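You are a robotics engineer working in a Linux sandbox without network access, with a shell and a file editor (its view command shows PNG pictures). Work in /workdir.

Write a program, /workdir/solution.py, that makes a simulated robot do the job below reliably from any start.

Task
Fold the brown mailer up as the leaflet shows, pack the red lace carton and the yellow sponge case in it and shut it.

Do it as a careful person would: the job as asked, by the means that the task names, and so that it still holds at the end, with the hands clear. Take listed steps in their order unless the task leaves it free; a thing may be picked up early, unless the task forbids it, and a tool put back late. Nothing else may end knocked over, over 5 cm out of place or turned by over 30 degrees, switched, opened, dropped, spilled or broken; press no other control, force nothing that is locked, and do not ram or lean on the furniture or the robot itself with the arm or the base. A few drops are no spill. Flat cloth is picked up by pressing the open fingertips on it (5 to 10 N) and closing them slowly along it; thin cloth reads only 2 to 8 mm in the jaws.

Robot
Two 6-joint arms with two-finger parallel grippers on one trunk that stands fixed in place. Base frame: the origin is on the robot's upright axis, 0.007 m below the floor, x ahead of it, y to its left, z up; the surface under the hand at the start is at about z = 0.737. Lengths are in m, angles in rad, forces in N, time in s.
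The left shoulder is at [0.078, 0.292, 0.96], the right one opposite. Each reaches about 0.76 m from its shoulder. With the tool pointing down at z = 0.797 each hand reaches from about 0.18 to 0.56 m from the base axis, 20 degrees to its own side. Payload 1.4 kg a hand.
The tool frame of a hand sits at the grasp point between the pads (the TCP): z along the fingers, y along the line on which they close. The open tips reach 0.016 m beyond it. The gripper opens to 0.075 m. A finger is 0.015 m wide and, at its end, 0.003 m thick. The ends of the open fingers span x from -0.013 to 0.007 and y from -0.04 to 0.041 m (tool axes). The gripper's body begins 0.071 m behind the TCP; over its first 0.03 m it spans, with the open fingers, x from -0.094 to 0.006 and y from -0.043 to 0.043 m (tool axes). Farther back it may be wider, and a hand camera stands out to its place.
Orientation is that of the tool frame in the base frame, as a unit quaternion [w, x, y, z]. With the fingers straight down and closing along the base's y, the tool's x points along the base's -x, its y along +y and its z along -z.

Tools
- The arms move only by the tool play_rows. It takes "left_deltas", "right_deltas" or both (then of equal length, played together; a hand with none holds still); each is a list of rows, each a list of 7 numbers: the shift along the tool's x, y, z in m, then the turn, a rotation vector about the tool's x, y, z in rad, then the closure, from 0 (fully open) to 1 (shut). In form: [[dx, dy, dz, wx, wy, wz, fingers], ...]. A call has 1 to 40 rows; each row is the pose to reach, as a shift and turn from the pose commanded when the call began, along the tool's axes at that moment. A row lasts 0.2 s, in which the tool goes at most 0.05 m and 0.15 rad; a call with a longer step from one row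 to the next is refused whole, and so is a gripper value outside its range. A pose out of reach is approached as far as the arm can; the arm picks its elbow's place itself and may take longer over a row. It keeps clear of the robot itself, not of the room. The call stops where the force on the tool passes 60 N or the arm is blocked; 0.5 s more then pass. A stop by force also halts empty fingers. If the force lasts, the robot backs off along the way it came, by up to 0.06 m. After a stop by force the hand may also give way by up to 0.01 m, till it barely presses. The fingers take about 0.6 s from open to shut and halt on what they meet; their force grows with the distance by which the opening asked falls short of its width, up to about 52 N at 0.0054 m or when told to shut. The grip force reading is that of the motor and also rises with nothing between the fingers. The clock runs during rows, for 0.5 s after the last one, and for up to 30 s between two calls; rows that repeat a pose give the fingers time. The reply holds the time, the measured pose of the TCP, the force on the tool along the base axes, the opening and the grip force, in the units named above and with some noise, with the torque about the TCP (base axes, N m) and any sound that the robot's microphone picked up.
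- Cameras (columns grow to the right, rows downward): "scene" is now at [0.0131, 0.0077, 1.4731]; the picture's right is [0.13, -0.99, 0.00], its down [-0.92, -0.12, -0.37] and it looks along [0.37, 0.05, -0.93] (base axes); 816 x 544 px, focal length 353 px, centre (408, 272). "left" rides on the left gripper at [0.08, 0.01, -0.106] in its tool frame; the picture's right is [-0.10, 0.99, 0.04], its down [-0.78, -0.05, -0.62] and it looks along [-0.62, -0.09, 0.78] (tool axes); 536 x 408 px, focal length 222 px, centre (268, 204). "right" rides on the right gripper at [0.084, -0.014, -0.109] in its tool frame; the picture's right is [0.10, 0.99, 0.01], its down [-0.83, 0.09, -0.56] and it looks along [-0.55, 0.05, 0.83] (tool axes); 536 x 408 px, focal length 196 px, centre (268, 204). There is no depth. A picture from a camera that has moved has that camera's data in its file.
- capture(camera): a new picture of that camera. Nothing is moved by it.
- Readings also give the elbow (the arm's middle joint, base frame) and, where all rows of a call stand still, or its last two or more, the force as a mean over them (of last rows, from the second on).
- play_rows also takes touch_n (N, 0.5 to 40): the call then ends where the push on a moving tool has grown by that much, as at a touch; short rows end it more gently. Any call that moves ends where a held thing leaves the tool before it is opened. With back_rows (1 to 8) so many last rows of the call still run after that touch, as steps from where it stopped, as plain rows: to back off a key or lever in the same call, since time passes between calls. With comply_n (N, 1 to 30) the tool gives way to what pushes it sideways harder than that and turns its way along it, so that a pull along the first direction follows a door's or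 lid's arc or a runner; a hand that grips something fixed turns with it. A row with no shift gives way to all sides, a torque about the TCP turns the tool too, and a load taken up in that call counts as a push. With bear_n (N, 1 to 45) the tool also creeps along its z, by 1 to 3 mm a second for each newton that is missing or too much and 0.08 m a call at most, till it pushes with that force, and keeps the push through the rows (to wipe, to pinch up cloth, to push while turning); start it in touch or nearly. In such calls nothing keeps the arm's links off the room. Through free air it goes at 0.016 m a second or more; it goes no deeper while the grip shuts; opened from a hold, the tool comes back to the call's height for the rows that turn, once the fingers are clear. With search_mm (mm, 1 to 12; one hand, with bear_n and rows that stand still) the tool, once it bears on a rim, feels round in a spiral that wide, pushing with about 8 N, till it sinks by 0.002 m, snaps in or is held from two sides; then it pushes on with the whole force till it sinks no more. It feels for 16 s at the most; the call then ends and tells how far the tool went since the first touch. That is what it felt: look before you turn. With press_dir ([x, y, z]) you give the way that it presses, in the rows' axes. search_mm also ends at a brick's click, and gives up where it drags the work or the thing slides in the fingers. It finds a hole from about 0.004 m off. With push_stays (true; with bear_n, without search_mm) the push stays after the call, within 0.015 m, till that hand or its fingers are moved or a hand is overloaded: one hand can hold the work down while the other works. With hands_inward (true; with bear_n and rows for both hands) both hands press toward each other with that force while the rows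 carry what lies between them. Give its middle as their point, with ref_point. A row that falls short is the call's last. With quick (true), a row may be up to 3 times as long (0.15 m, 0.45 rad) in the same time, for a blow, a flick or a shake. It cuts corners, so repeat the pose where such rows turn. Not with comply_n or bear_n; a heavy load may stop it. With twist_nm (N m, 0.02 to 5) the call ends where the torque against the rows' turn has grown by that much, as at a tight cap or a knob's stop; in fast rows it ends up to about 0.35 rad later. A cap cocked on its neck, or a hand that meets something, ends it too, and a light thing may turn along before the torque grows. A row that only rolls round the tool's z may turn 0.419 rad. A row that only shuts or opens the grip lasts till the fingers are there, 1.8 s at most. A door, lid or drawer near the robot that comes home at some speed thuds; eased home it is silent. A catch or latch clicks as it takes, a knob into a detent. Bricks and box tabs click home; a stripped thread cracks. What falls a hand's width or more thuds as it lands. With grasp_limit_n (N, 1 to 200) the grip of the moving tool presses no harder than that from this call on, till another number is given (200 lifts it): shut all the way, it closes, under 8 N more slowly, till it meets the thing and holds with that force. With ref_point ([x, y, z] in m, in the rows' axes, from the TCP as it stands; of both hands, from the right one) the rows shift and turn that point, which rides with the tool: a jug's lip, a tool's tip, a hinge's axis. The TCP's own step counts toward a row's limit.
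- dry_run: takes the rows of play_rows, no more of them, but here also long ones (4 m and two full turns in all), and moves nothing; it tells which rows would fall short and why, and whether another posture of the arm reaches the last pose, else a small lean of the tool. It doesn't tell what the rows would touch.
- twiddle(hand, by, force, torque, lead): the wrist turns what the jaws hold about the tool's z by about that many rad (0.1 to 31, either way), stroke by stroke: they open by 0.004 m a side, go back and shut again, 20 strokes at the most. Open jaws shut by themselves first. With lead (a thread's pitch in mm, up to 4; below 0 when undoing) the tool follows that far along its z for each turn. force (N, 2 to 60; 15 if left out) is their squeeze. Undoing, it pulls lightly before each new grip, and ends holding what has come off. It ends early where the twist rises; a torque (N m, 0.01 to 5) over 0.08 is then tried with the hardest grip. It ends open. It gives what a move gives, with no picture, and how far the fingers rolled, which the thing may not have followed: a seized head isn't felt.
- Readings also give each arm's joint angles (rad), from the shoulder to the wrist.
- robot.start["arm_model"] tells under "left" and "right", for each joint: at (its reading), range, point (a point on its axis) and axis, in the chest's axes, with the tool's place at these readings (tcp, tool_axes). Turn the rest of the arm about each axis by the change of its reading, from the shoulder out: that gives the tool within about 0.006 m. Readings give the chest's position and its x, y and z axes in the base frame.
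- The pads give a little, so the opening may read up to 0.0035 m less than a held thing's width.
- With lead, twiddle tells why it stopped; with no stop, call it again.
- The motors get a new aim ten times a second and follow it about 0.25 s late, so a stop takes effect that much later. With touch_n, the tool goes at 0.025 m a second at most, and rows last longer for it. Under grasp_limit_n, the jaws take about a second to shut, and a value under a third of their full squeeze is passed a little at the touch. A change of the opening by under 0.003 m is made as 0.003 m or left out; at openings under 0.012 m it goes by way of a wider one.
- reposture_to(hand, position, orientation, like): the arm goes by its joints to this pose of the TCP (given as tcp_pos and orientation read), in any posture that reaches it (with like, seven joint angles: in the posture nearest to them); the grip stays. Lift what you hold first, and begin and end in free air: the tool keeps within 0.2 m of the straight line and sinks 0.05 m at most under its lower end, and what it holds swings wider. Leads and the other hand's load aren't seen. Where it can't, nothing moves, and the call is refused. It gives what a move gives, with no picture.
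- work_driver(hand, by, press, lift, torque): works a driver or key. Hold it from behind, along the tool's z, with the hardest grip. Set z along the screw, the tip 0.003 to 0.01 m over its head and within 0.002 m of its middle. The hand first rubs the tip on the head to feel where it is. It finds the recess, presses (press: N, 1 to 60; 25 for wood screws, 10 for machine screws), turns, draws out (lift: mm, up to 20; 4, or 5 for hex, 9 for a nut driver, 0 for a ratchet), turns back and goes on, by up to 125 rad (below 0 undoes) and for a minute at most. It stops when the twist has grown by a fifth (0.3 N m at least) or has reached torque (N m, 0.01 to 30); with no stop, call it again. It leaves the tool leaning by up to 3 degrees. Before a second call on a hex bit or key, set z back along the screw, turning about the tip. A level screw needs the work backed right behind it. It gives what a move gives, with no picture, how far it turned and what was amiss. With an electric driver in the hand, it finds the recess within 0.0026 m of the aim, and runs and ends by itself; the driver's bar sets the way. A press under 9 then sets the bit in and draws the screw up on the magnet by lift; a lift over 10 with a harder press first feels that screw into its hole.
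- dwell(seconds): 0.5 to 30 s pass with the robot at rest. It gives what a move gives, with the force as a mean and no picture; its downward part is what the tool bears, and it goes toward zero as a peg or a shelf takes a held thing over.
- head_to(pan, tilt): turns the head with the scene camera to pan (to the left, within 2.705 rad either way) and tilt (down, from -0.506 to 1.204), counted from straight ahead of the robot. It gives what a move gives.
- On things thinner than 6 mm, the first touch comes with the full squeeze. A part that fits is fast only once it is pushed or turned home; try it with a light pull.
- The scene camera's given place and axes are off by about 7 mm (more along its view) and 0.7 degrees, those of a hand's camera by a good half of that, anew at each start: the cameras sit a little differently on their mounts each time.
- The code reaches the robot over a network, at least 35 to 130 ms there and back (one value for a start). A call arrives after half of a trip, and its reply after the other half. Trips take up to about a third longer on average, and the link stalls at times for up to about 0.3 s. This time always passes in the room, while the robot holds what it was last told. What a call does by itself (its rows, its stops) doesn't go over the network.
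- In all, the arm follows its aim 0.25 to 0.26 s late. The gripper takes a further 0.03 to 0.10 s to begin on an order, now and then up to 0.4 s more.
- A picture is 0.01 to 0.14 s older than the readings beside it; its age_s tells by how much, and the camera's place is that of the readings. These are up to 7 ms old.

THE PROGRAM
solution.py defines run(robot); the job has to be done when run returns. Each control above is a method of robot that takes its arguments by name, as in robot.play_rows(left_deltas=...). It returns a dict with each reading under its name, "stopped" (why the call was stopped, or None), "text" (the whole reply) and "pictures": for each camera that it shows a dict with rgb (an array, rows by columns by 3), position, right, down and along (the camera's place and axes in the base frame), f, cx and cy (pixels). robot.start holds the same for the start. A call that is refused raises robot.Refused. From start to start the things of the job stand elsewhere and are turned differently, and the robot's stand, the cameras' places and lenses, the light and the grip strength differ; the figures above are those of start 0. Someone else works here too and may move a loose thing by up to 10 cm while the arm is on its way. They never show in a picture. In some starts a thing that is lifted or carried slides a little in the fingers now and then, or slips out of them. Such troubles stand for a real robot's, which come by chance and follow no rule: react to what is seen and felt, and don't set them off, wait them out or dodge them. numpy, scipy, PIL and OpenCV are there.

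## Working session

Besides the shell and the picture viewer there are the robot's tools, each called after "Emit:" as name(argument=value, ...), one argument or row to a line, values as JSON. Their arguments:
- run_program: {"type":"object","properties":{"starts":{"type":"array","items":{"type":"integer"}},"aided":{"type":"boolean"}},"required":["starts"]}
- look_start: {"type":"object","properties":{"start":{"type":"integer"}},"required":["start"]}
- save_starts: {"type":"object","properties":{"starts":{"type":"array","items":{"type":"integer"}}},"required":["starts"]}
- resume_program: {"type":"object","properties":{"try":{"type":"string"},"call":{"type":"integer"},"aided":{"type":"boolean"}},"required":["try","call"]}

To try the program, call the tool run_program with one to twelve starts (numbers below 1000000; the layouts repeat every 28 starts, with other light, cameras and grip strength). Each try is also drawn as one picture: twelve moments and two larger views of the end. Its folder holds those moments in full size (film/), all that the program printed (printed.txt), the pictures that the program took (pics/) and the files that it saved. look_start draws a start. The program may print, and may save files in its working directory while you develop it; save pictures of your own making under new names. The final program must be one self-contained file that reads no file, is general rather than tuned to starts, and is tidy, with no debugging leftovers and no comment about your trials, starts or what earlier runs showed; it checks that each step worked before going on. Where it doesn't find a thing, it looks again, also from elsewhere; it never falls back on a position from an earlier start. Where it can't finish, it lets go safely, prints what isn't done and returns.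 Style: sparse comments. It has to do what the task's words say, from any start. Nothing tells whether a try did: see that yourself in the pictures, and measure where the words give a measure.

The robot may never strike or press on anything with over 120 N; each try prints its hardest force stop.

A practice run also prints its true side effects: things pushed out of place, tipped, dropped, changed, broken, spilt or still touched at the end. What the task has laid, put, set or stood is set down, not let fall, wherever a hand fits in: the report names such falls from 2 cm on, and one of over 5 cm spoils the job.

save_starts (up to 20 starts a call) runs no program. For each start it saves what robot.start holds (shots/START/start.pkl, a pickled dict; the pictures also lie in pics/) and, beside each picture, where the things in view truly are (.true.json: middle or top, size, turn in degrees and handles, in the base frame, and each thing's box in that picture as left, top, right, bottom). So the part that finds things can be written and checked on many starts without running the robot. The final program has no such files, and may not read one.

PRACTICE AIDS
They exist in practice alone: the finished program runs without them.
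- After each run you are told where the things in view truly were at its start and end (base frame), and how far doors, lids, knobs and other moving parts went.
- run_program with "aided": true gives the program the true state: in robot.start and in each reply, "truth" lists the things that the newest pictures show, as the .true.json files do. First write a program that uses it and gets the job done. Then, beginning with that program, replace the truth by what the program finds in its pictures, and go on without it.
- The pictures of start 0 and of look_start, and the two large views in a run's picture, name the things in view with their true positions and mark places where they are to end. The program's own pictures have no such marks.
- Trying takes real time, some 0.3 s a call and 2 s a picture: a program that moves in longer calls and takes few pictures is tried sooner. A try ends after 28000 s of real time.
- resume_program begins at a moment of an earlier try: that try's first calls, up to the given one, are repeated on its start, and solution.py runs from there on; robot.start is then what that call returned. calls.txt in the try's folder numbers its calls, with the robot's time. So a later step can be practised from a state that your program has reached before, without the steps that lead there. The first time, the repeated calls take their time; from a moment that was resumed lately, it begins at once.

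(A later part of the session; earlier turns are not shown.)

```bash
cd /workdir; ls; ls src dev; wc -l src/*.py; cat dev/build.sh; cat src/a_geom.py
```

```text
__pycache__
dev
pics
runs
shots
solution.py
src
start0
dev:
base0.py
build.sh
e1.py
e2.py
fit0.py
fit_004_start1.pkl
fit_004_start13.pkl
fit_005_start13.pkl
fit_005_start21.pkl
kin0.py
kin1.py
log
mos.py
show.py
t1.py
t2.py
t3.py
util.py
x.py

src:
a_geom.py
b_model.py
c_world.py
d_motion.py
e_job.py
f_fold.py
z_dev.py
  151 src/a_geom.py
   93 src/b_model.py
  198 src/c_world.py
   86 src/d_motion.py
   66 src/e_job.py
   45 src/f_fold.py
   90 src/z_dev.py
  729 total
#!/bin/bash
# usage: build.sh exp.py
cd /workdir && cat src/a_geom.py src/b_model.py src/c_world.py src/d_motion.py src/e_job.py src/[f-y]_*.py src/z_dev.py dev/$1 > solution.py && python3 -m py_compile solution.py
"""Folds the mailer, packs the carton and the case in it and shuts it.

Lengths are in mm; poses are 4x4 matrices. The box frame has its origin on the
table under the middle of the mailer's floor, X to the right, Y toward the lid.
"""
import cv2
import numpy as np
from scipy.ndimage import map_coordinates
from scipy.spatial.transform import Rotation

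HANDS = ("left", "right")
SIDE = {"left": -1, "right": 1}
OTHER = {"left": "right", "right": "left"}
MAX_OPENING = 75.0


class Failed(Exception):
    pass


def sind(a):
    return np.sin(np.radians(a))


def cosd(a):
    return np.cos(np.radians(a))


def unit(v):
    return v / np.maximum(np.linalg.norm(v, axis=-1, keepdims=True), 1e-9)


def rot(v):
    return cv2.Rodrigues(np.array(v, float))[0]


def rotvec(R):
    return Rotation.from_matrix(R).as_rotvec()


def pose(p=(0, 0, 0), R=np.eye(3)):
    T = np.eye(4)
    T[:3, :3], T[:3, 3] = R, p
    return T


def inv(T):
    return pose(-T[:3, 3] @ T[:3, :3], T[:3, :3].T)


def apply(T, points):
    return np.asarray(points, float) @ T[:3, :3].T + T[:3, 3]


def planar(x, y, z, yaw):
    return pose((x, y, z), rot([0, 0, np.radians(yaw)]))


def nudged(T, twist):
    """T shifted and turned about its own origin, along the outer axes."""
    return pose(T[:3, 3] + twist[:3], rot(twist[3:]) @ T[:3, :3])


def between(A, B):
    return np.r_[B[:3, 3] - A[:3, 3], rotvec(B[:3, :3] @ A[:3, :3].T)]


# ---------------------------------------------------------------- the arms

WRIST_TO_TCP = np.array([44.0, 0, 166.2])
TIP = pose((0, 0, 16.0))
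JOINT_STIFFNESS = 1000 * np.array([270, 400, 400, 25, 18, 14])
JOINT_RANGE = np.array([[-2.583, 3.019], [-1.536, 2.059], [0.45, 3.054],
                        [-1.536, 1.536], [0.035, 3.107], [-2.059, 2.059]])


def joints_for(hand, T):
    """Joint angles for a TCP pose; NaN where it is too far."""
    s, R = SIDE[hand], T[:3, :3]
    w = T[:3, 3] - R @ WRIST_TO_TCP - [60, -300 * s, 960]
    azimuth = np.arctan2(w[1], w[0])
    A = rot([0, 0, -azimuth]) @ R
    swing, pitch = -np.arcsin(A[1, 2]), np.arctan2(A[0, 2], A[2, 2]) % (2 * np.pi)
    B = rot([-swing, 0, 0]) @ rot([0, -pitch, 0]) @ A
    r = np.hypot(w[0], w[1]) - 20 - 74.1 * np.sin(pitch)
    z = w[2] - 74.1 * np.cos(pitch)
    upper, fore = 264.0, np.hypot(60, 245)
    c = (r * r + z * z - upper ** 2 - fore ** 2) / (2 * upper * fore)
    bend = np.arccos(c) if abs(c) <= 1 else np.nan
    shoulder = np.arctan2(r, z) - np.arctan2(fore * np.sin(bend), upper + fore * np.cos(bend))
    elbow = bend + np.arctan2(60, 245)
    return np.array([s * azimuth, shoulder, elbow, pitch - shoulder - elbow,
                     np.pi / 2 + s * swing, s * np.arctan2(B[1, 0], B[0, 0])])


def joint_margin(q):
    if np.isnan(q).any():
        return -1.0
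    return min((q - JOINT_RANGE[:, 0]).min(), (JOINT_RANGE[:, 1] - q).min())


def chain(hand, q):
    """The TCP pose, and a point on and the direction of each joint's axis."""
    s = SIDE[hand]
    R = rot([0, 0, s * q[0]])
    points = [np.array([60, -300.0 * s, 960])]
    axes = [np.array([0, 0, 1.0 * s])] + [R[:, 1]] * 3
    points.append(points[0] + 20 * R[:, 0])
    for angle, link in zip(q[1:4], ([0, 0, 264], [-60, 0, 245], [0, 0, 74.1])):
        R = R @ rot([0, angle, 0])
        points.append(points[-1] + R @ link)
    axes.append(s * R[:, 0])
    R = R @ rot([s * (q[4] - np.pi / 2), 0, 0]) @ rot([0, 0, s * q[5]])
    axes.append(s * R[:, 2])
    return pose(points[-1] + R @ WRIST_TO_TCP, R), np.array(points + points[-1:]), np.array(axes)


def error_basis(hand, q):
    """Columns: what one standard deviation of each flaw of the arm does to the TCP."""
    T, points, axes = chain(hand, q)
    tcp, along = T[:3, 3], T[:3, 2]

    def turns(a, p):
        return np.hstack([np.cross(a, tcp - p), a])

    def shifts(a):
        return np.hstack([a, 0 * a])

    centres = np.array([points[0], points[1:3].mean(0), points[2:4].mean(0), points[4],
                        points[4] + 10 * along, points[4] + 80 * along])
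    weights = np.outer([0, 1.3, 0.85, 0.46, 0.35, 0.75], [0, 0, -9.81e-3])
    load = np.array([np.cross(centres[j:] - points[j], weights[j:]).sum(0) @ axes[j]
                     for j in range(6)])
    J = turns(axes, points)
    travel = q - [0.5, 0.6, 1.6, 0.8, 1.57, 0]
    return np.vstack([J * np.c_[[0.01, 0.01, 0.012, 0.03, 0.025, 0.03]],
                      (J * np.c_[load * [0, 0.0005, 0.002, 0.01, 0.03, 0]])[1:5],
                      J * np.c_[0.004 * travel],
                      0.01 * turns(np.eye(3)[:2], points[0]),
                      5 * shifts(np.eye(3)),
                      1.5 * shifts(unit(np.diff(points[1:5], axis=0)))]).T


ARM_FLAWS = 24


def give(hand, tip, force):
    """The twist by which a command has to lie beyond the fingertips for them to push with a force."""
    _, points, axes = chain(hand, joints_for(hand, tip @ inv(TIP)))
    J = np.hstack([np.cross(axes, tip[:3, 3] - points), axes])
    return J[:, :3] @ force / JOINT_STIFFNESS @ J
```

```bash
cd /workdir; cat src/b_model.py src/c_world.py
```

```text
# ---------------------------------------------------------------- the mailer

HALF_THICKNESS = 1.5


def mirrored(half):
    return half + [(-x, y) for x, y in reversed(half)]


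def make_panels():
    """name: (parent, point on the crease, crease axis, outline in the flat blank)."""
    panels = {
        "floor": (None, (0, 0), (1, 0), mirrored([(108.3, 66.5), (108.3, -66.5)])),
        "front": ("floor", (0, -66.5), (-1, 0),
                  mirrored([(105, -66.5), (105, -129.5), (10, -129.5), (5, -121)])),
        "back": ("floor", (0, 66.5), (1, 0), mirrored([(105, 129.5), (105, 66.5)])),
        "lid": ("back", (0, 129.5), (1, 0), mirrored([(97, 259.2), (97, 129.5)])),
        "tuck": ("lid", (0, 259.2), (1, 0), mirrored([(75, 316), (87, 311), (92.5, 298), (93.2, 259.2)])),
    }
    ear = [(105, 127.2), (143, 124.3), (168, 111.3), (168, 74), (164, 70), (105, 70)]
    wing = [(97, 251.8), (151.9, 232.6), (151.8, 186.5), (143, 170), (134, 156), (125, 145.5),
            (116, 137.5), (107, 132.5), (97, 131.5)]
    for hand, s in SIDE.items():
        for name, parent, x, outline in (
                ("front ear", "front", 105, [(x, -y) for x, y in reversed(ear)]),
                ("back ear", "back", 105, ear),
                ("wing", "lid", 97, wing),
                ("outer", "floor", 108.3, [(108.3, 68), (171.3, 68), (171.3, -68), (108.3, -68)]),
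                ("top", hand + " outer", 171.3, [(171.3, 63.5), (178.1, 63.5), (178.1, -63.5), (171.3, -63.5)]),
                ("inner", hand + " top", 178.1, [(178.1, 63.5), (240, 60.5), (240, 48), (243, 46), (243, 24),
                                                 (240, 22), (240, -22), (243, -24), (243, -46), (240, -48),
                                                 (240, -60.5), (178.1, -63.5)])):
            panels[f"{hand} {name}"] = (parent, (s * x, 0), (0, -s), [(s * x, y) for x, y in outline][::s])
    return {name: (parent, np.array([*point, HALF_THICKNESS]), np.array([*axis, 0.0]),
                   np.array([(x, y, HALF_THICKNESS) for x, y in outline]))
            for name, (parent, point, axis, outline) in panels.items()}


PANELS = make_panels()
NAMES = list(PANELS)
CREASES = NAMES[1:]


def panel_poses(folds):
    poses = {None: np.eye(4)}
    for name, (parent, point, axis, _) in PANELS.items():
        R = rot(axis * np.radians(folds.get(name, 0)))
        poses[name] = poses[parent] @ pose(point - R @ point, R)
    return np.array([poses[name] for name in NAMES])


def make_edge_samples(spacing=5):
    panel, points, tangents = [], [], []
    for i, name in enumerate(NAMES):
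        outline = PANELS[name][3]
        for a, b in zip(outline, np.roll(outline, -1, 0)):
            length = np.linalg.norm(b - a)
            if length > 8:
                for u in np.linspace(3, length - 3, int(length / spacing)):
                    panel.append(i)
                    points.append(a + u * unit(b - a))
                    tangents.append(unit(b - a))
    return np.array(panel), np.array(points), np.array(tangents)


def hangs_on(name, crease):
    return name is not None and (name == crease or hangs_on(PANELS[name][0], crease))


EDGE_PANEL, EDGE_POINT, EDGE_TANGENT = make_edge_samples()
CARRIES = np.array([[hangs_on(name, crease) for crease in CREASES] for name in NAMES])


def in_polygon(outline, xy):
    a, b = outline[None, :, :2], np.roll(outline, -1, 0)[None, :, :2]
    x, y = xy[:, None, 0], xy[:, None, 1]
    spans = (a[..., 1] > y) != (b[..., 1] > y)
    at = a[..., 0] + (y - a[..., 1]) * (b[..., 0] - a[..., 0]) / (b[..., 1] - a[..., 1] + 1e-12)
    return (spans & (x < at)).sum(1) % 2 == 1


def first_hit(poses, eye, points):
    """Distance along each ray from the eye through a point to the nearest panel, and that panel."""
    depth, which = np.full(len(points), np.inf), np.full(len(points), -1)
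    rays = unit(points - eye)
    for i, (name, T) in enumerate(zip(NAMES, poses)):
        origin, d = apply(inv(T), eye), rays @ T[:3, :3]
        t = (HALF_THICKNESS - origin[2]) / (d[:, 2] + 1e-12)
        hit = (t > 0) & (t < depth) & in_polygon(PANELS[name][3], origin + t[:, None] * d)
        depth[hit], which[hit] = t[hit], i
    return depth, which


# ---------------------------------------------------------------- seeing

def camera_reading(picture):
    R = np.stack([picture[k] for k in ("right", "down", "along")], 1)
    return pose(1000 * np.array(picture["position"]), Rotation.from_matrix(R).as_matrix())


def sample(image, uv):
    return map_coordinates(image, [uv[..., 1], uv[..., 0]], order=1, mode="nearest")


class View:
    def __init__(self, camera, picture):
        self.camera, self.reading = camera, camera_reading(picture)
        self.f, self.centre = picture["f"], np.array([picture["cx"], picture["cy"]]) - 0.5
        self.rgb = np.asarray(picture["rgb"])
        self.size = np.array(self.rgb.shape[1::-1])
        self.red = cv2.GaussianBlur(self.rgb[..., 0].astype(np.float32), (0, 0), 0.6)
        logs = np.log(cv2.GaussianBlur(self.rgb.astype(np.float32), (0, 0), 0.8) + 3)
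        self.warmth, self.blueness = logs[..., 0] - logs[..., 1], logs[..., 2] - logs[..., 1]

    def project(self, C, points):
        d = (points - C[:3, 3]) @ C[:3, :3]
        return self.centre + self.f * d[..., :2] / np.maximum(d[..., 2:], 1e-3)

    def shows(self, uv, margin=5):
        return ((uv > margin) & (uv < self.size - 1 - margin)).all(-1)


class World:
    """One Gaussian belief about the flaws of arms and cameras, the mailer's place and its folds."""

    LENS = {"scene": np.arange(0, 6), "left": np.arange(6, 12), "right": np.arange(12, 18)}
    ARM = {"left": 18 + np.arange(ARM_FLAWS), "right": 18 + ARM_FLAWS + np.arange(ARM_FLAWS)}
    PLACE = 18 + 2 * ARM_FLAWS + np.arange(4)
    FOLD = PLACE[-1] + 1 + np.arange(len(CREASES))
    PLAY = FOLD[-1] + 1 + np.arange(6)

    def __init__(self, start):
        self.mount = {h: inv(tcp_reading(start, h)) @ camera_reading(start["pictures"][h]) for h in HANDS}
        self.x = np.zeros(self.PLAY[-1] + 1)
        self.P = np.eye(len(self.x))
        self.reset(self.LENS["scene"], 0, [5, 5, 8, 0.008, 0.008, 0.008])
        for h in HANDS:
            self.reset(self.LENS[h], 0, [3, 3, 6, 0.005, 0.005, 0.005])
        self.reset(self.PLACE, [380, 0, 732, -90], [100, 100, 8, 30])
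        self.reset(self.FOLD, 0, 0.05)
        self.hues = {}

    def reset(self, index, value, spread):
        self.x[index] = value
        self.P[index, :] = self.P[:, index] = 0
        self.P[index, index] = np.square(spread)

    def expect(self, crease, angle, spread):
        self.reset(self.FOLD[CREASES.index(crease)], angle, spread)

    def loosen(self, shift, turn):
        self.P[self.PLACE, self.PLACE] += np.square([shift, shift, 0, turn])

    @property
    def box(self):
        return planar(*self.x[self.PLACE])

    @property
    def folds(self):
        return dict(zip(CREASES, self.x[self.FOLD]))

    def true_tcp(self, hand, T):
        q = joints_for(hand, T)
        if np.isnan(q).any():
            raise Failed(f"a pose is out of the {hand} arm's reach")
        return nudged(T, error_basis(hand, q) @ self.x[self.ARM[hand]])

    def command_for(self, hand, wanted):
        T = wanted
        for _ in range(3):
            T = nudged(T, between(self.true_tcp(hand, T), wanted))
        if joint_margin(joints_for(hand, T)) < 0.02:
            print(hand, np.round(wanted, 2), joints_for(hand, T))  # DEV
            raise Failed(f"a pose is out of the {hand} arm's range")
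        return T

    def camera(self, view):
        """The camera's true pose, and its derivative (a twist about the lens) by the belief."""
        name, J = view.camera, np.zeros((6, len(self.x)))
        C = view.reading
        if name in HANDS:
            T = C @ inv(self.mount[name])
            J[:, self.ARM[name]] = error_basis(name, joints_for(name, T))
            J[:, self.PLAY] = np.eye(6)
            C = nudged(T, J @ self.x) @ self.mount[name]
            J[:3] += np.cross(J[3:].T, C[:3, 3] - T[:3, 3]).T
        e = self.x[self.LENS[name]]
        J[:, self.LENS[name]] = np.kron(np.eye(2), C[:3, :3])
        return C @ pose(e[:3], rot(e[3:])), J

    def outline(self, view, C):
        """Visible points of the mailer's silhouette: panel, place, pixel and outward normal."""
        poses = self.box @ panel_poses(self.folds)
        R, eye = poses[EDGE_PANEL, :3, :3], C[:3, 3]
        points = np.einsum("nij,nj->ni", R, EDGE_POINT) + poses[EDGE_PANEL, :3, 3]
        tangents = np.einsum("nij,nj->ni", R, EDGE_TANGENT)
        across = unit(np.cross(points - eye, tangents))
        across *= np.sign((across * np.cross(R[:, :, 2], tangents)).sum(1))[:, None]
        points += HALF_THICKNESS * np.sign((across * R[:, :, 2]).sum(1))[:, None] * R[:, :, 2]
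        uv = view.project(C, points)
        t = unit(view.project(C, points + tangents) - uv)
        normals = np.c_[-t[:, 1], t[:, 0]]
        gain = ((view.project(C, points + across) - uv) * normals).sum(1)
        normals *= np.sign(gain)[:, None]
        keep = view.shows(uv)
        for pixels in (1, 4):
            beside = points + across * pixels / np.maximum(abs(gain), 0.05)[:, None]
            keep[keep] = first_hit(poses, eye, beside[keep])[1] < 0
        return EDGE_PANEL[keep], points[keep], uv[keep], normals[keep]

    def slopes(self, view, C, J_camera, panel, points, normals):
        """How far each edge point moves across its edge in the picture, by the belief."""
        uv = view.project(C, points)
        g = np.stack([((view.project(C, points + 0.1 * e) - uv) * normals).sum(1) * 10 for e in np.eye(3)], 1)
        J = -np.hstack([g, np.cross(points - C[:3, 3], g)]) @ J_camera
        J[:, self.PLACE] = np.c_[g, np.radians(np.cross(points - self.box[:3, 3], g)[:, 2])]
        for k, T in enumerate((self.box @ panel_poses(self.folds))[1:]):
            _, point, axis, _ = PANELS[CREASES[k]]
            moment = np.cross(points - apply(T, point), g) @ T[:3, :3] @ axis
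            J[:, self.FOLD[k]] = np.radians(moment) * CARRIES[panel, k]
        return J

    def find_edges(self, view, uv, normals, reach):
        """Offset of the best step from card to table along each normal, and where there is one."""
        card, table = self.hues[view.camera]
        steps = np.arange(-np.ceil(reach.max()) - 3, np.ceil(reach.max()) + 3.01, 0.5)
        line = uv[:, None] + normals[:, None] * steps[:, None]
        share = (sample(view.warmth, line) - table) / (card - table)
        red = sample(view.red, line)
        offsets = steps[6:-6]
        drop = red[:, 5:-7] - red[:, 7:-5]
        score = drop * (share[:, :-12] > 0.72) * (share[:, 12:] < 0.33) * (red[:, 2:-10] > 1.15 * red[:, 10:-2])
        score = score * np.maximum(1 - 0.5 * (offsets / reach[:, None]) ** 2, 0) * (abs(offsets) <= reach[:, None])
        best = score.argmax(1)
        near = np.maximum(drop, 0) ** 2 * (abs(offsets - offsets[best][:, None]) <= 1.5)
        return near @ offsets / (near.sum(1) + 1e-9), score.max(1) > 2

    def observe(self, view, rounds=9):
        """Fits the belief to a picture; gives the number of edge points that then agree."""
        self.reset(self.PLAY, 0, [0.6, 0.6, 0.5, 0.002, 0.002, 0.002])
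        x0, information = self.x.copy(), np.linalg.inv(self.P)
        for k in range(rounds):
            C, J_camera = self.camera(view)
            panel, points, uv, normals = self.outline(view, C)
            if len(uv) < 15:
                self.x = x0
                return 0
            J = self.slopes(view, C, J_camera, panel, points, normals)
            spread = np.sqrt(np.einsum("ni,ni->n", J @ self.P, J))
            reach = np.clip(3 * spread, 0, 40) * 0.65 ** max(k - 1, 0) + 2.5
            offset, found = self.find_edges(view, uv, normals, reach)
            scale = np.maximum(reach / 3.5, 0.8)
            weight = found / (1 + (offset / scale) ** 2) / 1.2 ** 2
            H = information + J.T @ (J * weight[:, None])
            self.x = self.x + np.linalg.solve(H, J.T @ (weight * offset) - information @ (self.x - x0))
        self.P = np.linalg.inv(H)
        agree = found & (abs(offset) < 1.5)
        dev_seen(self, view, uv, agree)  # DEV
        return int(agree.sum())

    def search_blank(self, view, reach, turns):
        """Best place and turn of the flat blank within reach of the believed ones, and its score."""
        cell, half = 4, 85
        x, y, z, yaw = self.x[self.PLACE]
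        span = cell * np.arange(-half - reach // cell, half + reach // cell + 1)
        X, Y = np.meshgrid(x + span, y + span)
        uv = view.project(self.camera(view)[0], np.stack([X, Y, 0 * X + z + 3], -1))
        seen = view.shows(uv, 1)
        warmth = sample(view.warmth, uv)
        table = np.percentile(warmth[seen], 12)
        level = warmth - table
        sign = ((seen & (level > 0.22) & (level < 0.75)) * 1.0 - (seen & (level < 0.12))).astype(np.float32)
        best = (-np.inf,)
        for turn in yaw + turns:
            mask = np.zeros((2 * half + 1,) * 2, np.uint8)
            for _, _, _, outline in PANELS.values():
                corners = apply(planar(0, 0, 0, turn), outline)[:, :2] / cell + half
                cv2.fillPoly(mask, [np.round(corners).astype(np.int32)], 1)
            rim = cv2.dilate(mask, np.ones((15, 15), np.uint8))
            _, score, _, (i, j) = cv2.minMaxLoc(cv2.matchTemplate(sign, (2.0 * mask - rim).astype(np.float32),
                                                                 cv2.TM_CCORR))
            if score / rim.sum() > best[0]:
                best = (score / rim.sum(), i, j, turn, mask > 0, rim > mask)
        score, i, j, turn, inside, around = best
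        window = np.s_[j:j + 2 * half + 1, i:i + 2 * half + 1]
        if score > 0.15:
            self.hues[view.camera] = (np.median(warmth[window][inside & (sign[window] > 0)]),
                                      np.median(warmth[window][around & (sign[window] < 0)]))
        return np.array([x + span[i + half], y + span[j + half], z, turn]), score
```

```bash
cd /workdir; cat src/d_motion.py src/e_job.py src/f_fold.py src/z_dev.py; cat dev/x.py; cat dev/log
```

```text
# ---------------------------------------------------------------- moving

UPRIGHT = np.array([[0, -1, 0], [-1, 0, 0], [0, 0, -1.0]])
AHEAD = planar(0, 0, 0, -90)


def aim(spin=0, to_x=0, to_y=0):
    """Fingers down and camera at the front, spun about Z, then pointed toward X and Y (degrees)."""
    return rot(np.radians([to_y, -to_x, 0])) @ rot([0, 0, np.radians(spin)]) @ UPRIGHT


def sided(hand, T):
    return T if hand == "right" else np.diag([-1, 1, 1, 1]) @ T @ np.diag([1, -1, 1, 1])


def lean(degrees):
    """Leans a hand outward, about Y."""
    return rot([0, np.radians(degrees), 0])


def polar(radius, angle, behind=0):
    """A point in the XZ plane, that far behind a panel that stands at the angle."""
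    return np.array([radius * cosd(angle) + behind * sind(angle), 0, radius * sind(angle) - behind * cosd(angle)])


def tcp_reading(reply, hand):
    w, x, y, z = reply[hand + "_orientation"]
    return pose(1000 * np.array(reply[hand + "_tcp_pos"]), Rotation.from_quat([x, y, z, w]).as_matrix())


class Arms:
    """Moves the true fingertips along waypoints: (position, orientation, opening)."""

    def __init__(self, robot, world):
        self.robot, self.world, self.reply = robot, world, robot.start
        self.command = {h: tcp_reading(robot.start, h) for h in HANDS}
        self.opening = {h: min(1000 * robot.start[h + "_width"], MAX_OPENING) for h in HANDS}
        self.heard = ""

    def target(self, hand):
        return self.world.true_tcp(hand, self.command[hand]) @ TIP

    def tip(self, hand):
        return self.world.true_tcp(hand, tcp_reading(self.reply, hand)) @ TIP

    def width(self, hand):
        return 1000 * self.reply[hand + "_width"]

    def move(self, frame, paths, speed=150, settle=0, **options):
        """Both hands pass their n-th waypoints together; speed is in mm/s."""
        tracks = {h: [(self.target(h), self.opening[h])] for h in paths}
        for i in range(max(map(len, paths.values()))):
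            legs, count = {}, 1
            for h, path in paths.items():
                p, R, opening = path[min(i, len(path) - 1)]
                T, was = tracks[h][-1]
                twist = between(T, frame @ pose(p, R))
                legs[h] = T, twist, was, opening
                count = max(count, np.linalg.norm(twist[:3]) / (0.2 * speed),
                            np.linalg.norm(twist[3:]) / 0.13, abs(opening - was) / 25)
            count = int(np.ceil(count - 0.02))
            for h, (T, twist, was, opening) in legs.items():
                tracks[h] += [(nudged(T, twist * k / count), was + (opening - was) * k / count)
                              for k in range(1, count + 1)]
        rows = {h: [(self.world.command_for(h, T @ inv(TIP)), opening)
                    for T, opening in track[1:] + track[-1:] * settle] for h, track in tracks.items()}
        for i in range(0, max(map(len, rows.values())), 40):
            self.play({h: r[i:i + 40] for h, r in rows.items()}, options)

    def play(self, rows, options):
        deltas = {}
        for h, track in rows.items():
            steps = [(inv(self.command[h]) @ T, opening) for T, opening in track]
            deltas[h + "_deltas"] = [np.r_[D[:3, 3] / 1000, rotvec(D[:3, :3]),
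                                           np.clip(1 - opening / MAX_OPENING, 0, 1)].tolist()
                                     for D, opening in steps]
        self.reply = self.robot.play_rows(**deltas, **options)
        for h, track in rows.items():
            self.command[h], self.opening[h] = track[-1]
        dev_played(self, rows)  # DEV
        if self.reply["stopped"] or "out of reach" in self.reply["text"]:
            for h in rows:
                self.command[h] = tcp_reading(self.reply, h)
            raise Failed("a move fell short: " + str(self.reply["stopped"] or "out of reach"))


# ---------------------------------------------------------------- the job

class Job:
    def __init__(self, robot):
        self.robot = robot
        self.world = World(robot.start)
        self.arms = Arms(robot, self.world)

    def view(self, camera):
        reply = self.robot.capture(camera=camera)
        dev_truth(reply)  # DEV
        DEV['log'].append(['pic', DEV['call'], camera, reply, self.world.x.copy(), self.world.P.copy()])  # DEV
        return View(camera, reply["pictures"][camera])

    def look(self, camera):
        count = self.world.observe(self.view(camera))
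        DEV['log'][-1] += [self.world.x.copy(), self.world.P.copy()]  # DEV
        return count

    def go(self, hand, path, speed=150, settle=0, **options):
        """Waypoints are written for the right hand and may end in a force to push with."""
        box, waypoints = self.world.box, []
        for p, R, opening, *force in path:
            T = box @ sided(hand, pose(p, R))
            if force:
                T = nudged(T, give(hand, T, box[:3, :3] @ (force[0] * np.array([SIDE[hand], 1, 1]))))
            waypoints.append((T[:3, 3], T[:3, :3], opening))
        self.arms.move(np.eye(4), {hand: waypoints}, speed, settle, **options)

    def tip(self, hand):
        return sided(hand, inv(self.world.box) @ self.arms.tip(hand))

    def target(self, hand):
        return sided(hand, inv(self.world.box) @ self.arms.target(hand))

    def lag(self, hand):
        return self.target(hand)[:3, 3] - self.tip(hand)[:3, 3]

    def park(self, *hands):
        self.arms.move(AHEAD, {h: [((SIDE[h] * 400, 300, 930), aim(), 0)] for h in hands}, 220)

    def find_blank(self):
        world = self.world
        self.park(*HANDS)
        view = self.view("scene")
        place, score = world.search_blank(view, 240, np.arange(-72, 73, 3))
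        print('blank', place, score, world.hues)  # DEV
        world.reset(world.PLACE, place, [30, 30, 8, 5])
        world.observe(view)

    def calibrate(self):
        world = self.world
        x, y, z, _ = world.x[world.PLACE]
        frame = planar(x, y, z, -90)
        stations = [(130, -30, 170, 0, 0, 10), (150, 0, 70, 0, 0, 0), (130, 0, 70, -75, -25, 0),
                    (130, 130, 80, 0, 0, 35), (150, 20, 90, 45, -35, 0)]
        for k, (dx, dy, dz, spin, to_x, to_y) in enumerate(stations):
            self.arms.move(frame, {h: [((s * dx, dy, dz), aim(s * spin, s * to_x, to_y), 0)]
                                   for h, s in SIDE.items()}, 200, settle=2)
            for h in HANDS:
                view = self.view(h)
                if k == 0:
                    world.search_blank(view, 60, np.arange(-8, 9, 2))
                world.observe(view)

    def hold_floor(self, hand, x, y, tilt):
        R = aim(0, -tilt, 5)
        self.go(hand, [((x, y, 90), R, 0), ((x, y, 12), R, 0)])
        self.go(hand, [((x, y, -4), R, 0), ((x, y, 0), R, 0, (0, 0, -25))], 40)

    def leave(self, hand):
        T = self.tip(hand)
        self.go(hand, [((*T[:2, 3], 100), T[:3, :3], self.arms.opening[hand]), ((210, 0, 110), aim(0, 0, 10), 0)])

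    def pry(self, hand, hinge, width, grip, top):
        """Lifts a flat panel by the friction of one pad on its edge, until its crease takes a set."""
        R = hinge[:3, :3] @ lean(7) @ grip
        to_centre = -MAX_OPENING / 2 * R[:, 1] * np.sign(R[:, 1] @ hinge[:3, 0])

        def pad(point, force=(0, 0, 0)):
            return apply(hinge, point) + to_centre, R, MAX_OPENING, hinge[:3, :3] @ force

        self.go(hand, [pad((width + 7, 0, 90)), pad((width + 7, 0, 10))])
        self.go(hand, [pad((width + 7, 0, -10))], 40)
        table = (self.tip(hand)[:3, 3] - to_centre)[2]
        self.go(hand, [pad((width - 3, 0, table - 6), polar(-8, 0))], 50)
        self.go(hand, [pad((width - 3, 0, table), polar(-8, 0))], 5)
        self.go(hand, [pad(polar(width - 3, a) + (0, 0, table), polar(-8, a)) for a in np.linspace(5, top, 6)], 12, 20)
        return np.linalg.norm(self.lag(hand)) > 8

    def crease(self, hand, hinge, grip, top, tilts):
        """Gets under a pried panel and bends it over."""
        def finger(point, angle):
            return apply(hinge, point), hinge[:3, :3] @ lean(np.interp(angle, (20, 70), tilts)) @ grip, 0

        self.go(hand, [finger((78, 0, 40), 0), finger((75, 0, 1), 0)], 100)
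        arc = [finger(polar(48, a, 2), a) for a in np.linspace(12, top, 10)]
        self.go(hand, [finger((55, 0, 1), 0)] + arc, 40, 25)
        self.go(hand, arc[:3:-1] + [finger((40, 0, 90), 50)], 100)

    def turn_front_ear(self, hand, top):
        def finger(angle, z=12):
            x, _, y = polar(52, angle, 3)
            return (105 + x, -66.5 + y, z), aim(np.interp(angle, (0, 100), (70, 0)), -22, np.interp(angle, (0, 100), (10, -5))), 0

        self.go(hand, [finger(-25, 90), finger(-25)])
        arc = [finger(a) for a in np.linspace(0, top, 10)]
        self.go(hand, arc, 60, 25)
        self.go(hand, arc[:3:-1] + [finger(45), finger(45, 90)], 100)


import pickle, time, os
np.set_printoptions(precision=1, suppress=True, linewidth=200)
DEV = dict(n=0, log=[], verbose=True, call=0, out=None)
_print = print
def print(*a, **k):
    k['file'] = DEV['out']; k['flush'] = True
    _print(*a, **k)
class Counted:
    def __init__(s, r): s.r = r; s.start = r.start; s.Refused = r.Refused
    def __getattr__(s, n):
        def f(**k):
            out = getattr(s.r, n)(**k); DEV['call'] += 1
            return out
        return f
def dev_played(arms, rows):
    r = arms.reply
    DEV['log'].append(('play', DEV['call'], {k: v for k, v in r.items() if k != 'pictures'}, dict(arms.command), dict(arms.opening), arms.world.x.copy(), arms.world.P.copy()))
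    extra = [l for l in r['text'].split('\n') if not l.startswith(('left_', 'right_', 'left joints', 'right joints', 'chest', 'head', 'time_s'))]
    B = inv(arms.world.box)
    s = '#%d t%.0f' % (DEV['call'], r['time_s'])
    for h in HANDS:
        p = (B @ arms.tip(h))[:3, 3]; e = p - (B @ arms.target(h))[:3, 3]
        if h in rows or np.linalg.norm(e - DEV.get('e' + h, e)) > 1.5:
            DEV['e' + h] = e
            s += ' | %s %s e%s F%s w%.0f' % (h[0].upper() if h in rows else h[0], p.round(0).astype(int).tolist(), e.round(0).astype(int).tolist(), (B[:3, :3] @ r[h + '_contact_force']).round(0).astype(int).tolist(), arms.width(h))
    f = dev_names(r.get('truth', [])); was = DEV.setdefault('f', {})
    ch = {k: f[k] for k in CREASES if k in f and abs(f[k] - was.get(k, 0)) > 0.9}; was.update(ch)
    if DEV['verbose'] or extra: print(s.replace(', ', ','), dev_short(ch), *extra)
def dev_names(truth):
    return {t['name'].replace('brown mailer ', '').replace(' wall', '').replace('lid wing', 'wing').replace(' flap', ''): t['now'] for t in truth if 'now' in t}
def dev_draw(world, view, im=None, k=1):
    im = view.rgb.copy() if im is None else im
    C = world.camera(view)[0]
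    poses = world.box @ panel_poses(world.folds)
    pts = np.einsum('nij,nj->ni', poses[EDGE_PANEL, :3, :3], EDGE_POINT) + poses[EDGE_PANEL, :3, 3]
    vis = first_hit(poses, C[:3, 3], pts)[0] > np.linalg.norm(pts - C[:3, 3], axis=1) - 4
    uv = view.project(C, pts[vis])
    for u in uv[view.shows(uv)]: cv2.circle(im, tuple(np.round((u + .5) * k - .5).astype(int)), 0 if k == 1 else 1, (0, 255, 255), -1)
    return im
def dev_seen(world, view, uv, agree):
    DEV['n'] += 1
    im = dev_draw(world, view)
    for u, a in zip(uv, agree): cv2.circle(im, tuple(np.round(u).astype(int)), 1, (255, 0, 255) if a else (255, 0, 0), -1)
    cv2.imwrite('seen_%02d.jpg' % DEV['n'], im[..., ::-1])
    print('  seen', DEV['n'], view.camera, agree.sum(), 'of', len(uv), world.x[world.PLACE], dev_short({k: v for k, v in world.folds.items() if abs(v) > 1}))
def dev_short(f):
    return ' '.join('%s=%.0f' % (k.replace('left ', 'L').replace('right ', 'R').replace('front ear', 'fe').replace('back ear', 'be'), v) for k, v in f.items())
def dev_truth(r):
    if 'truth' not in r: return
    f = {}
    for t in r['truth']:
        n = t['name'].replace('brown mailer ', '').replace(' wall', '').replace('lid wing', 'wing').replace(' flap', '')
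        if 'now' in t: f[n] = t['now']
        if n == 'brown mailer': print('  TRUE', t['centre'], t['yaw'], 'tilt', t['tilt'], end=' ')
    print(dev_short({k: f[k] for k in CREASES if k in f and abs(f[k]) > 0.6})); DEV.setdefault('f', {}).update(f)
    return f
def dev_run(robot, resume, body):
    DEV['out'] = open('log.txt', 'w')
    robot = Counted(robot)
    if resume:
        run, call = resume; DEV['call'] = call
        log = pickle.load(open('/workdir/runs/%s/log.pkl' % run, 'rb'))
        if run.startswith('006'): log = log[:1] + [(e[0], e[1] - 1, *e[2:]) for e in log[1:]]
        robot.start = log[0][3]
    job = Job(robot)
    if resume:
        job.world.mount, job.world.hues = log[0][1:3]
        e = [e for e in log if e[0] == 'play' and e[1] <= call][-1]
        job.arms.command, job.arms.opening, job.arms.reply = dict(e[3]), dict(e[4]), e[2]
        e = [e for e in log[1:] if e[1] <= call][-1]
        job.world.x, job.world.P = e[-2].copy(), e[-1].copy()
    DEV['log'].append(('head', job.world.mount, job.world.hues, robot.start))
    if resume: DEV['log'] += [e for e in log[1:] if e[1] <= call and e[0] == 'play']
    try:
        body(job)
    except Exception:
        import traceback; print(''.join(l for l in traceback.format_exc().splitlines(True) if not l.strip().startswith(('~', '^'))))
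    pickle.dump(DEV['log'], open('log.pkl', 'wb'))
def dev_tr(j, cam='scene'):
    v = j.view(cam); return v
def dev_f(j, cam):
    j.view(cam)
    r = DEV['log'][-1][3]
    return {t['name'].replace('brown mailer ', '').replace(' wall', '').replace('lid wing', 'wing').replace(' flap', ''): t['now'] for t in r['truth'] if 'now' in t}
def dev_dry(robot, deltas):
    r = robot.dry_run(**deltas)
    if r['text'] not in DEV.setdefault('dry', set()): print('DRY', {k: v for k, v in r.items() if k != 'truth'})
    DEV['dry'].add(r['text'])
def body(j):
    j.go('left',[((0,30,40),aim(0,0,0),40)])
    j.go('right',[((190,70,40),aim(90,-40,0),75)]); j.view('right')
    j.go('left',[((0,30,20),aim(0,0,0),40)])
    j.go('right',[((230,0,130),aim(90,-40,0),75)]); j.view('right')
    j.go('right',[((200,0,100),aim(90,0,0),75)])
    j.hold_floor('left',30,40,30)
    FRONT=planar(40,-66.5,0,-90); EAR=planar(105,88,0,0); FLAP=planar(160,0,0,0)
    def off(h,H,top):
        T=j.tip(h); j.go(h,[(T[:3,3]+H[:3,:3]@polar(15,top),T[:3,:3],75),(T[:3,3]+H[:3,:3]@(15,0,30),T[:3,:3],75)],80)
    print(j.pry('right',FRONT,63,aim(180),25)); off('right',FRONT,25)
    j.crease('right',FRONT,aim(180),150,(12,30)); j.view('right')
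    for h in ('right','left'):
        j.turn_front_ear(h,143); j.view(h)
        print(j.pry(h,FLAP,80,aim(),33)); off(h,FLAP,33); j.view(h)
        print(j.pry(h,EAR,63,aim(0,0,8),30)); off(h,EAR,30)
        j.crease(h,EAR,aim(0,0,10),148,(30,25)); j.view(h)
        j.leave(h)
        if h=='right':
            j.leave('left'); j.hold_floor('right',10,-20,15)
    j.view('scene'); j.view('left')
def run(robot): dev_run(robot, ('006_start13',17), body)
#!/bin/bash
d=$(ls -d /workdir/runs/${1:-*} | tail -1); echo $d; cut -c1-190 $d/log.txt
```

```bash
cd /workdir; ls runs; ls runs/026_start13 runs/026_start13/pics runs/026_start13/film; cat dev/show.py; cat dev/t3.py; cat dev/util.py
```

```text
003_start4
004_start1
004_start13
005_start13
005_start21
006_start13
007_start13
008_start13
009_start13
010_start13
011_start13
012_start13
013_start13
014_start13
015_start13
016_start13
017_start13
018_start13
019_start13
020_start13
021_start13
022_start13
023_start13
024_start13
025_start13
026_start13
runs/026_start13:
calls.txt
film
film.png
log.pkl
log.txt
pics
printed.txt
solution.py

runs/026_start13/film:
00_17s.png
01_28s.png
02_44s.png
03_62s.png
04_76s.png
05_91s.png
06_106s.png
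07_124s.png
08_143s.png
09_163s.png
10_190s.png
11_196s.png

runs/026_start13/pics:
022_right.json
022_right.png
025_right.json
025_right.png
029_right.json
029_right.png
047_right.json
047_right.png
054_right.json
054_right.png
064_right.json
064_right.png
078_right.json
078_right.png
090_left.json
090_left.png
099_left.json
099_left.png
112_left.json
112_left.png
114_scene.json
114_scene.png
115_left.json
115_left.png
#!/usr/bin/env python3
import sys,glob,os; sys.path.insert(0,'/workdir/dev')
from util import *
# show.py [run] [slice] [cols] [scale] [seen]
a=sys.argv[1:]+[None]*5
run=sorted(glob.glob('/workdir/runs/'+(a[0] if a[0] not in (None,'-') else '*')))[-1]
fs=sorted(glob.glob(run+'/seen_*.jpg')) if a[4] else [f for f in sorted(glob.glob(run+'/pics/*.png')) if not os.path.basename(f).startswith('000')]
if a[1] and a[1]!='-': fs=eval('fs[%s]'%a[1]) if ':' in a[1] else [fs[int(i)] for i in a[1].split(',')]
ims=[]
for f in fs:
    im=cv2.imread(f)[...,::-1]
    im=im[20:428,140:676] if im.shape[1]>600 else im[::-1,::-1]
    k=float(a[3] or .75); im=cv2.resize(im,None,fx=k,fy=k,interpolation=cv2.INTER_AREA if k<1 else cv2.INTER_CUBIC)
    im=(255*(im/255.)**.8).astype(np.uint8)
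    cv2.putText(im,os.path.basename(f)[:-4],(3,14),0,.5,(255,255,0),1); ims.append(im)
if ims: save('a.jpg',grid(ims,int(a[2] or 3)))
import sys,os; sys.path.insert(0,'/workdir'); sys.path.insert(0,'/workdir/dev'); os.chdir('/tmp')
from solution import *
import util
def model(w):
    P=[]
    for s in (1,-1):
        P.append(np.array([(7,0,0),(-13,0,0),(-88,0,-87),(3,0,-87),(7,0,0),(7,3,0),(3,24,-87),(3,0,-87),(3,24,-87),(-88,24,-87),(-13,3,0)])*[1,s,1]+[0,s*w/2,0])
    for z in (-87,-117): P.append(np.array([(6,43,z),(6,-43,z),(-94,-43,z),(-94,43,z),(6,43,z)]))
    return P
ims=[]
for run,call,crop in (('024_start13',77,None),('024_start13',80,None),('025_start13',84,None),('025_start13',113,None)):
    L=pickle.load(open(f'/workdir/runs/{run}/log.pkl','rb'))
    w=World(L[0][3]); e=[e for e in L[1:] if e[0]=='pic' and e[1]==call][0]; w.x=e[-2]
    r=[p for p in L[1:] if p[0]=='play' and p[1]<call][-1][2]
    v=View(e[2],e[3]['pictures'][e[2]]); C=w.camera(v)[0]; k=2
    im=cv2.resize((255*(v.rgb/255.)**.6).astype(np.uint8),None,fx=k,fy=k,interpolation=cv2.INTER_CUBIC)
    for h in HANDS:
        T=w.true_tcp(h,tcp_reading(r,h))@TIP
        for p in model(r[h+'_width']*1000):
            cv2.polylines(im,[np.round((v.project(C,apply(T,p))+.5)*k).astype(np.int32)],False,(255,0,0),1)
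    ims.append(im[::-1,::-1][:520,:860])
util.save('a.jpg',util.grid([ims[1],ims[2]],2))
import json,pickle,numpy as np,cv2,glob
from scipy.spatial.transform import Rotation as Rot
np.set_printoptions(precision=3,suppress=True,linewidth=200)
def truth(s):
    T={}
    for c in ['scene','left','right']:
        for t in json.load(open(f'/workdir/shots/{s}/pics/000_{c}.true.json'))['things']: T[t['name']]=t
    return T
def tpose(T):
    m=T['brown mailer']; c=np.array(m['centre']); a=np.radians(m['yaw'])
    if 'brown mailer right inner wall' in T and 'brown mailer left inner wall' in T:
        v=np.array(T['brown mailer right inner wall']['centre'])-T['brown mailer left inner wall']['centre']; a=np.arctan2(v[1],v[0])
    c[2]=(c[2]+sum(m['foot_top_z'])/2)/2
    M=np.eye(4); M[:3,:3]=Rot.from_rotvec([0,0,a]).as_matrix(); M[:3,3]=c
    return M
def start(s): return pickle.load(open(f'/workdir/shots/{s}/start.pkl','rb'))
def loadpic(path):
    d=json.load(open(path.replace('.png','.json')))
    for k in ('position','right','down','along'): d[k]=np.array(d[k])
    d['rgb']=cv2.imread(path)[:,:,::-1].copy()
    return d
def proj(p,P):
    d=P-p['position']
    z=d@p['along']
    return np.stack([p['cx']+p['f']*(d@p['right'])/z,p['cy']+p['f']*(d@p['down'])/z],-1)
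def rectify(p,M,x0=-260,x1=260,y0=-150,y1=340,k=3,z=1.5,off=0.5):
    X,Y=np.meshgrid(np.arange(x0*k,x1*k)/k,np.arange(y1*k,y0*k,-1)/k)
    P=np.stack([X,Y,0*X+z],-1)/1000@M[:3,:3].T+M[:3,3]
    uv=(proj(p,P)-off).astype(np.float32)
    return cv2.remap(p['rgb'],uv[...,0],uv[...,1],cv2.INTER_CUBIC)
def save(name,im): cv2.imwrite('/workdir/pics/'+name,np.clip(im,0,255).astype(np.uint8)[...,::-1] if im.ndim==3 else np.clip(im,0,255).astype(np.uint8))
def grid(ims,n):
    ims=list(ims)
    h=max(i.shape[0] for i in ims); w=max(i.shape[1] for i in ims)
    ims=[cv2.copyMakeBorder(np.ascontiguousarray(i),0,h-i.shape[0],0,w-i.shape[1],cv2.BORDER_CONSTANT) for i in ims]
    while len(ims)%n: ims.append(np.zeros_like(ims[0]))
    return np.vstack([np.hstack(ims[i:i+n]) for i in range(0,len(ims),n)])
```

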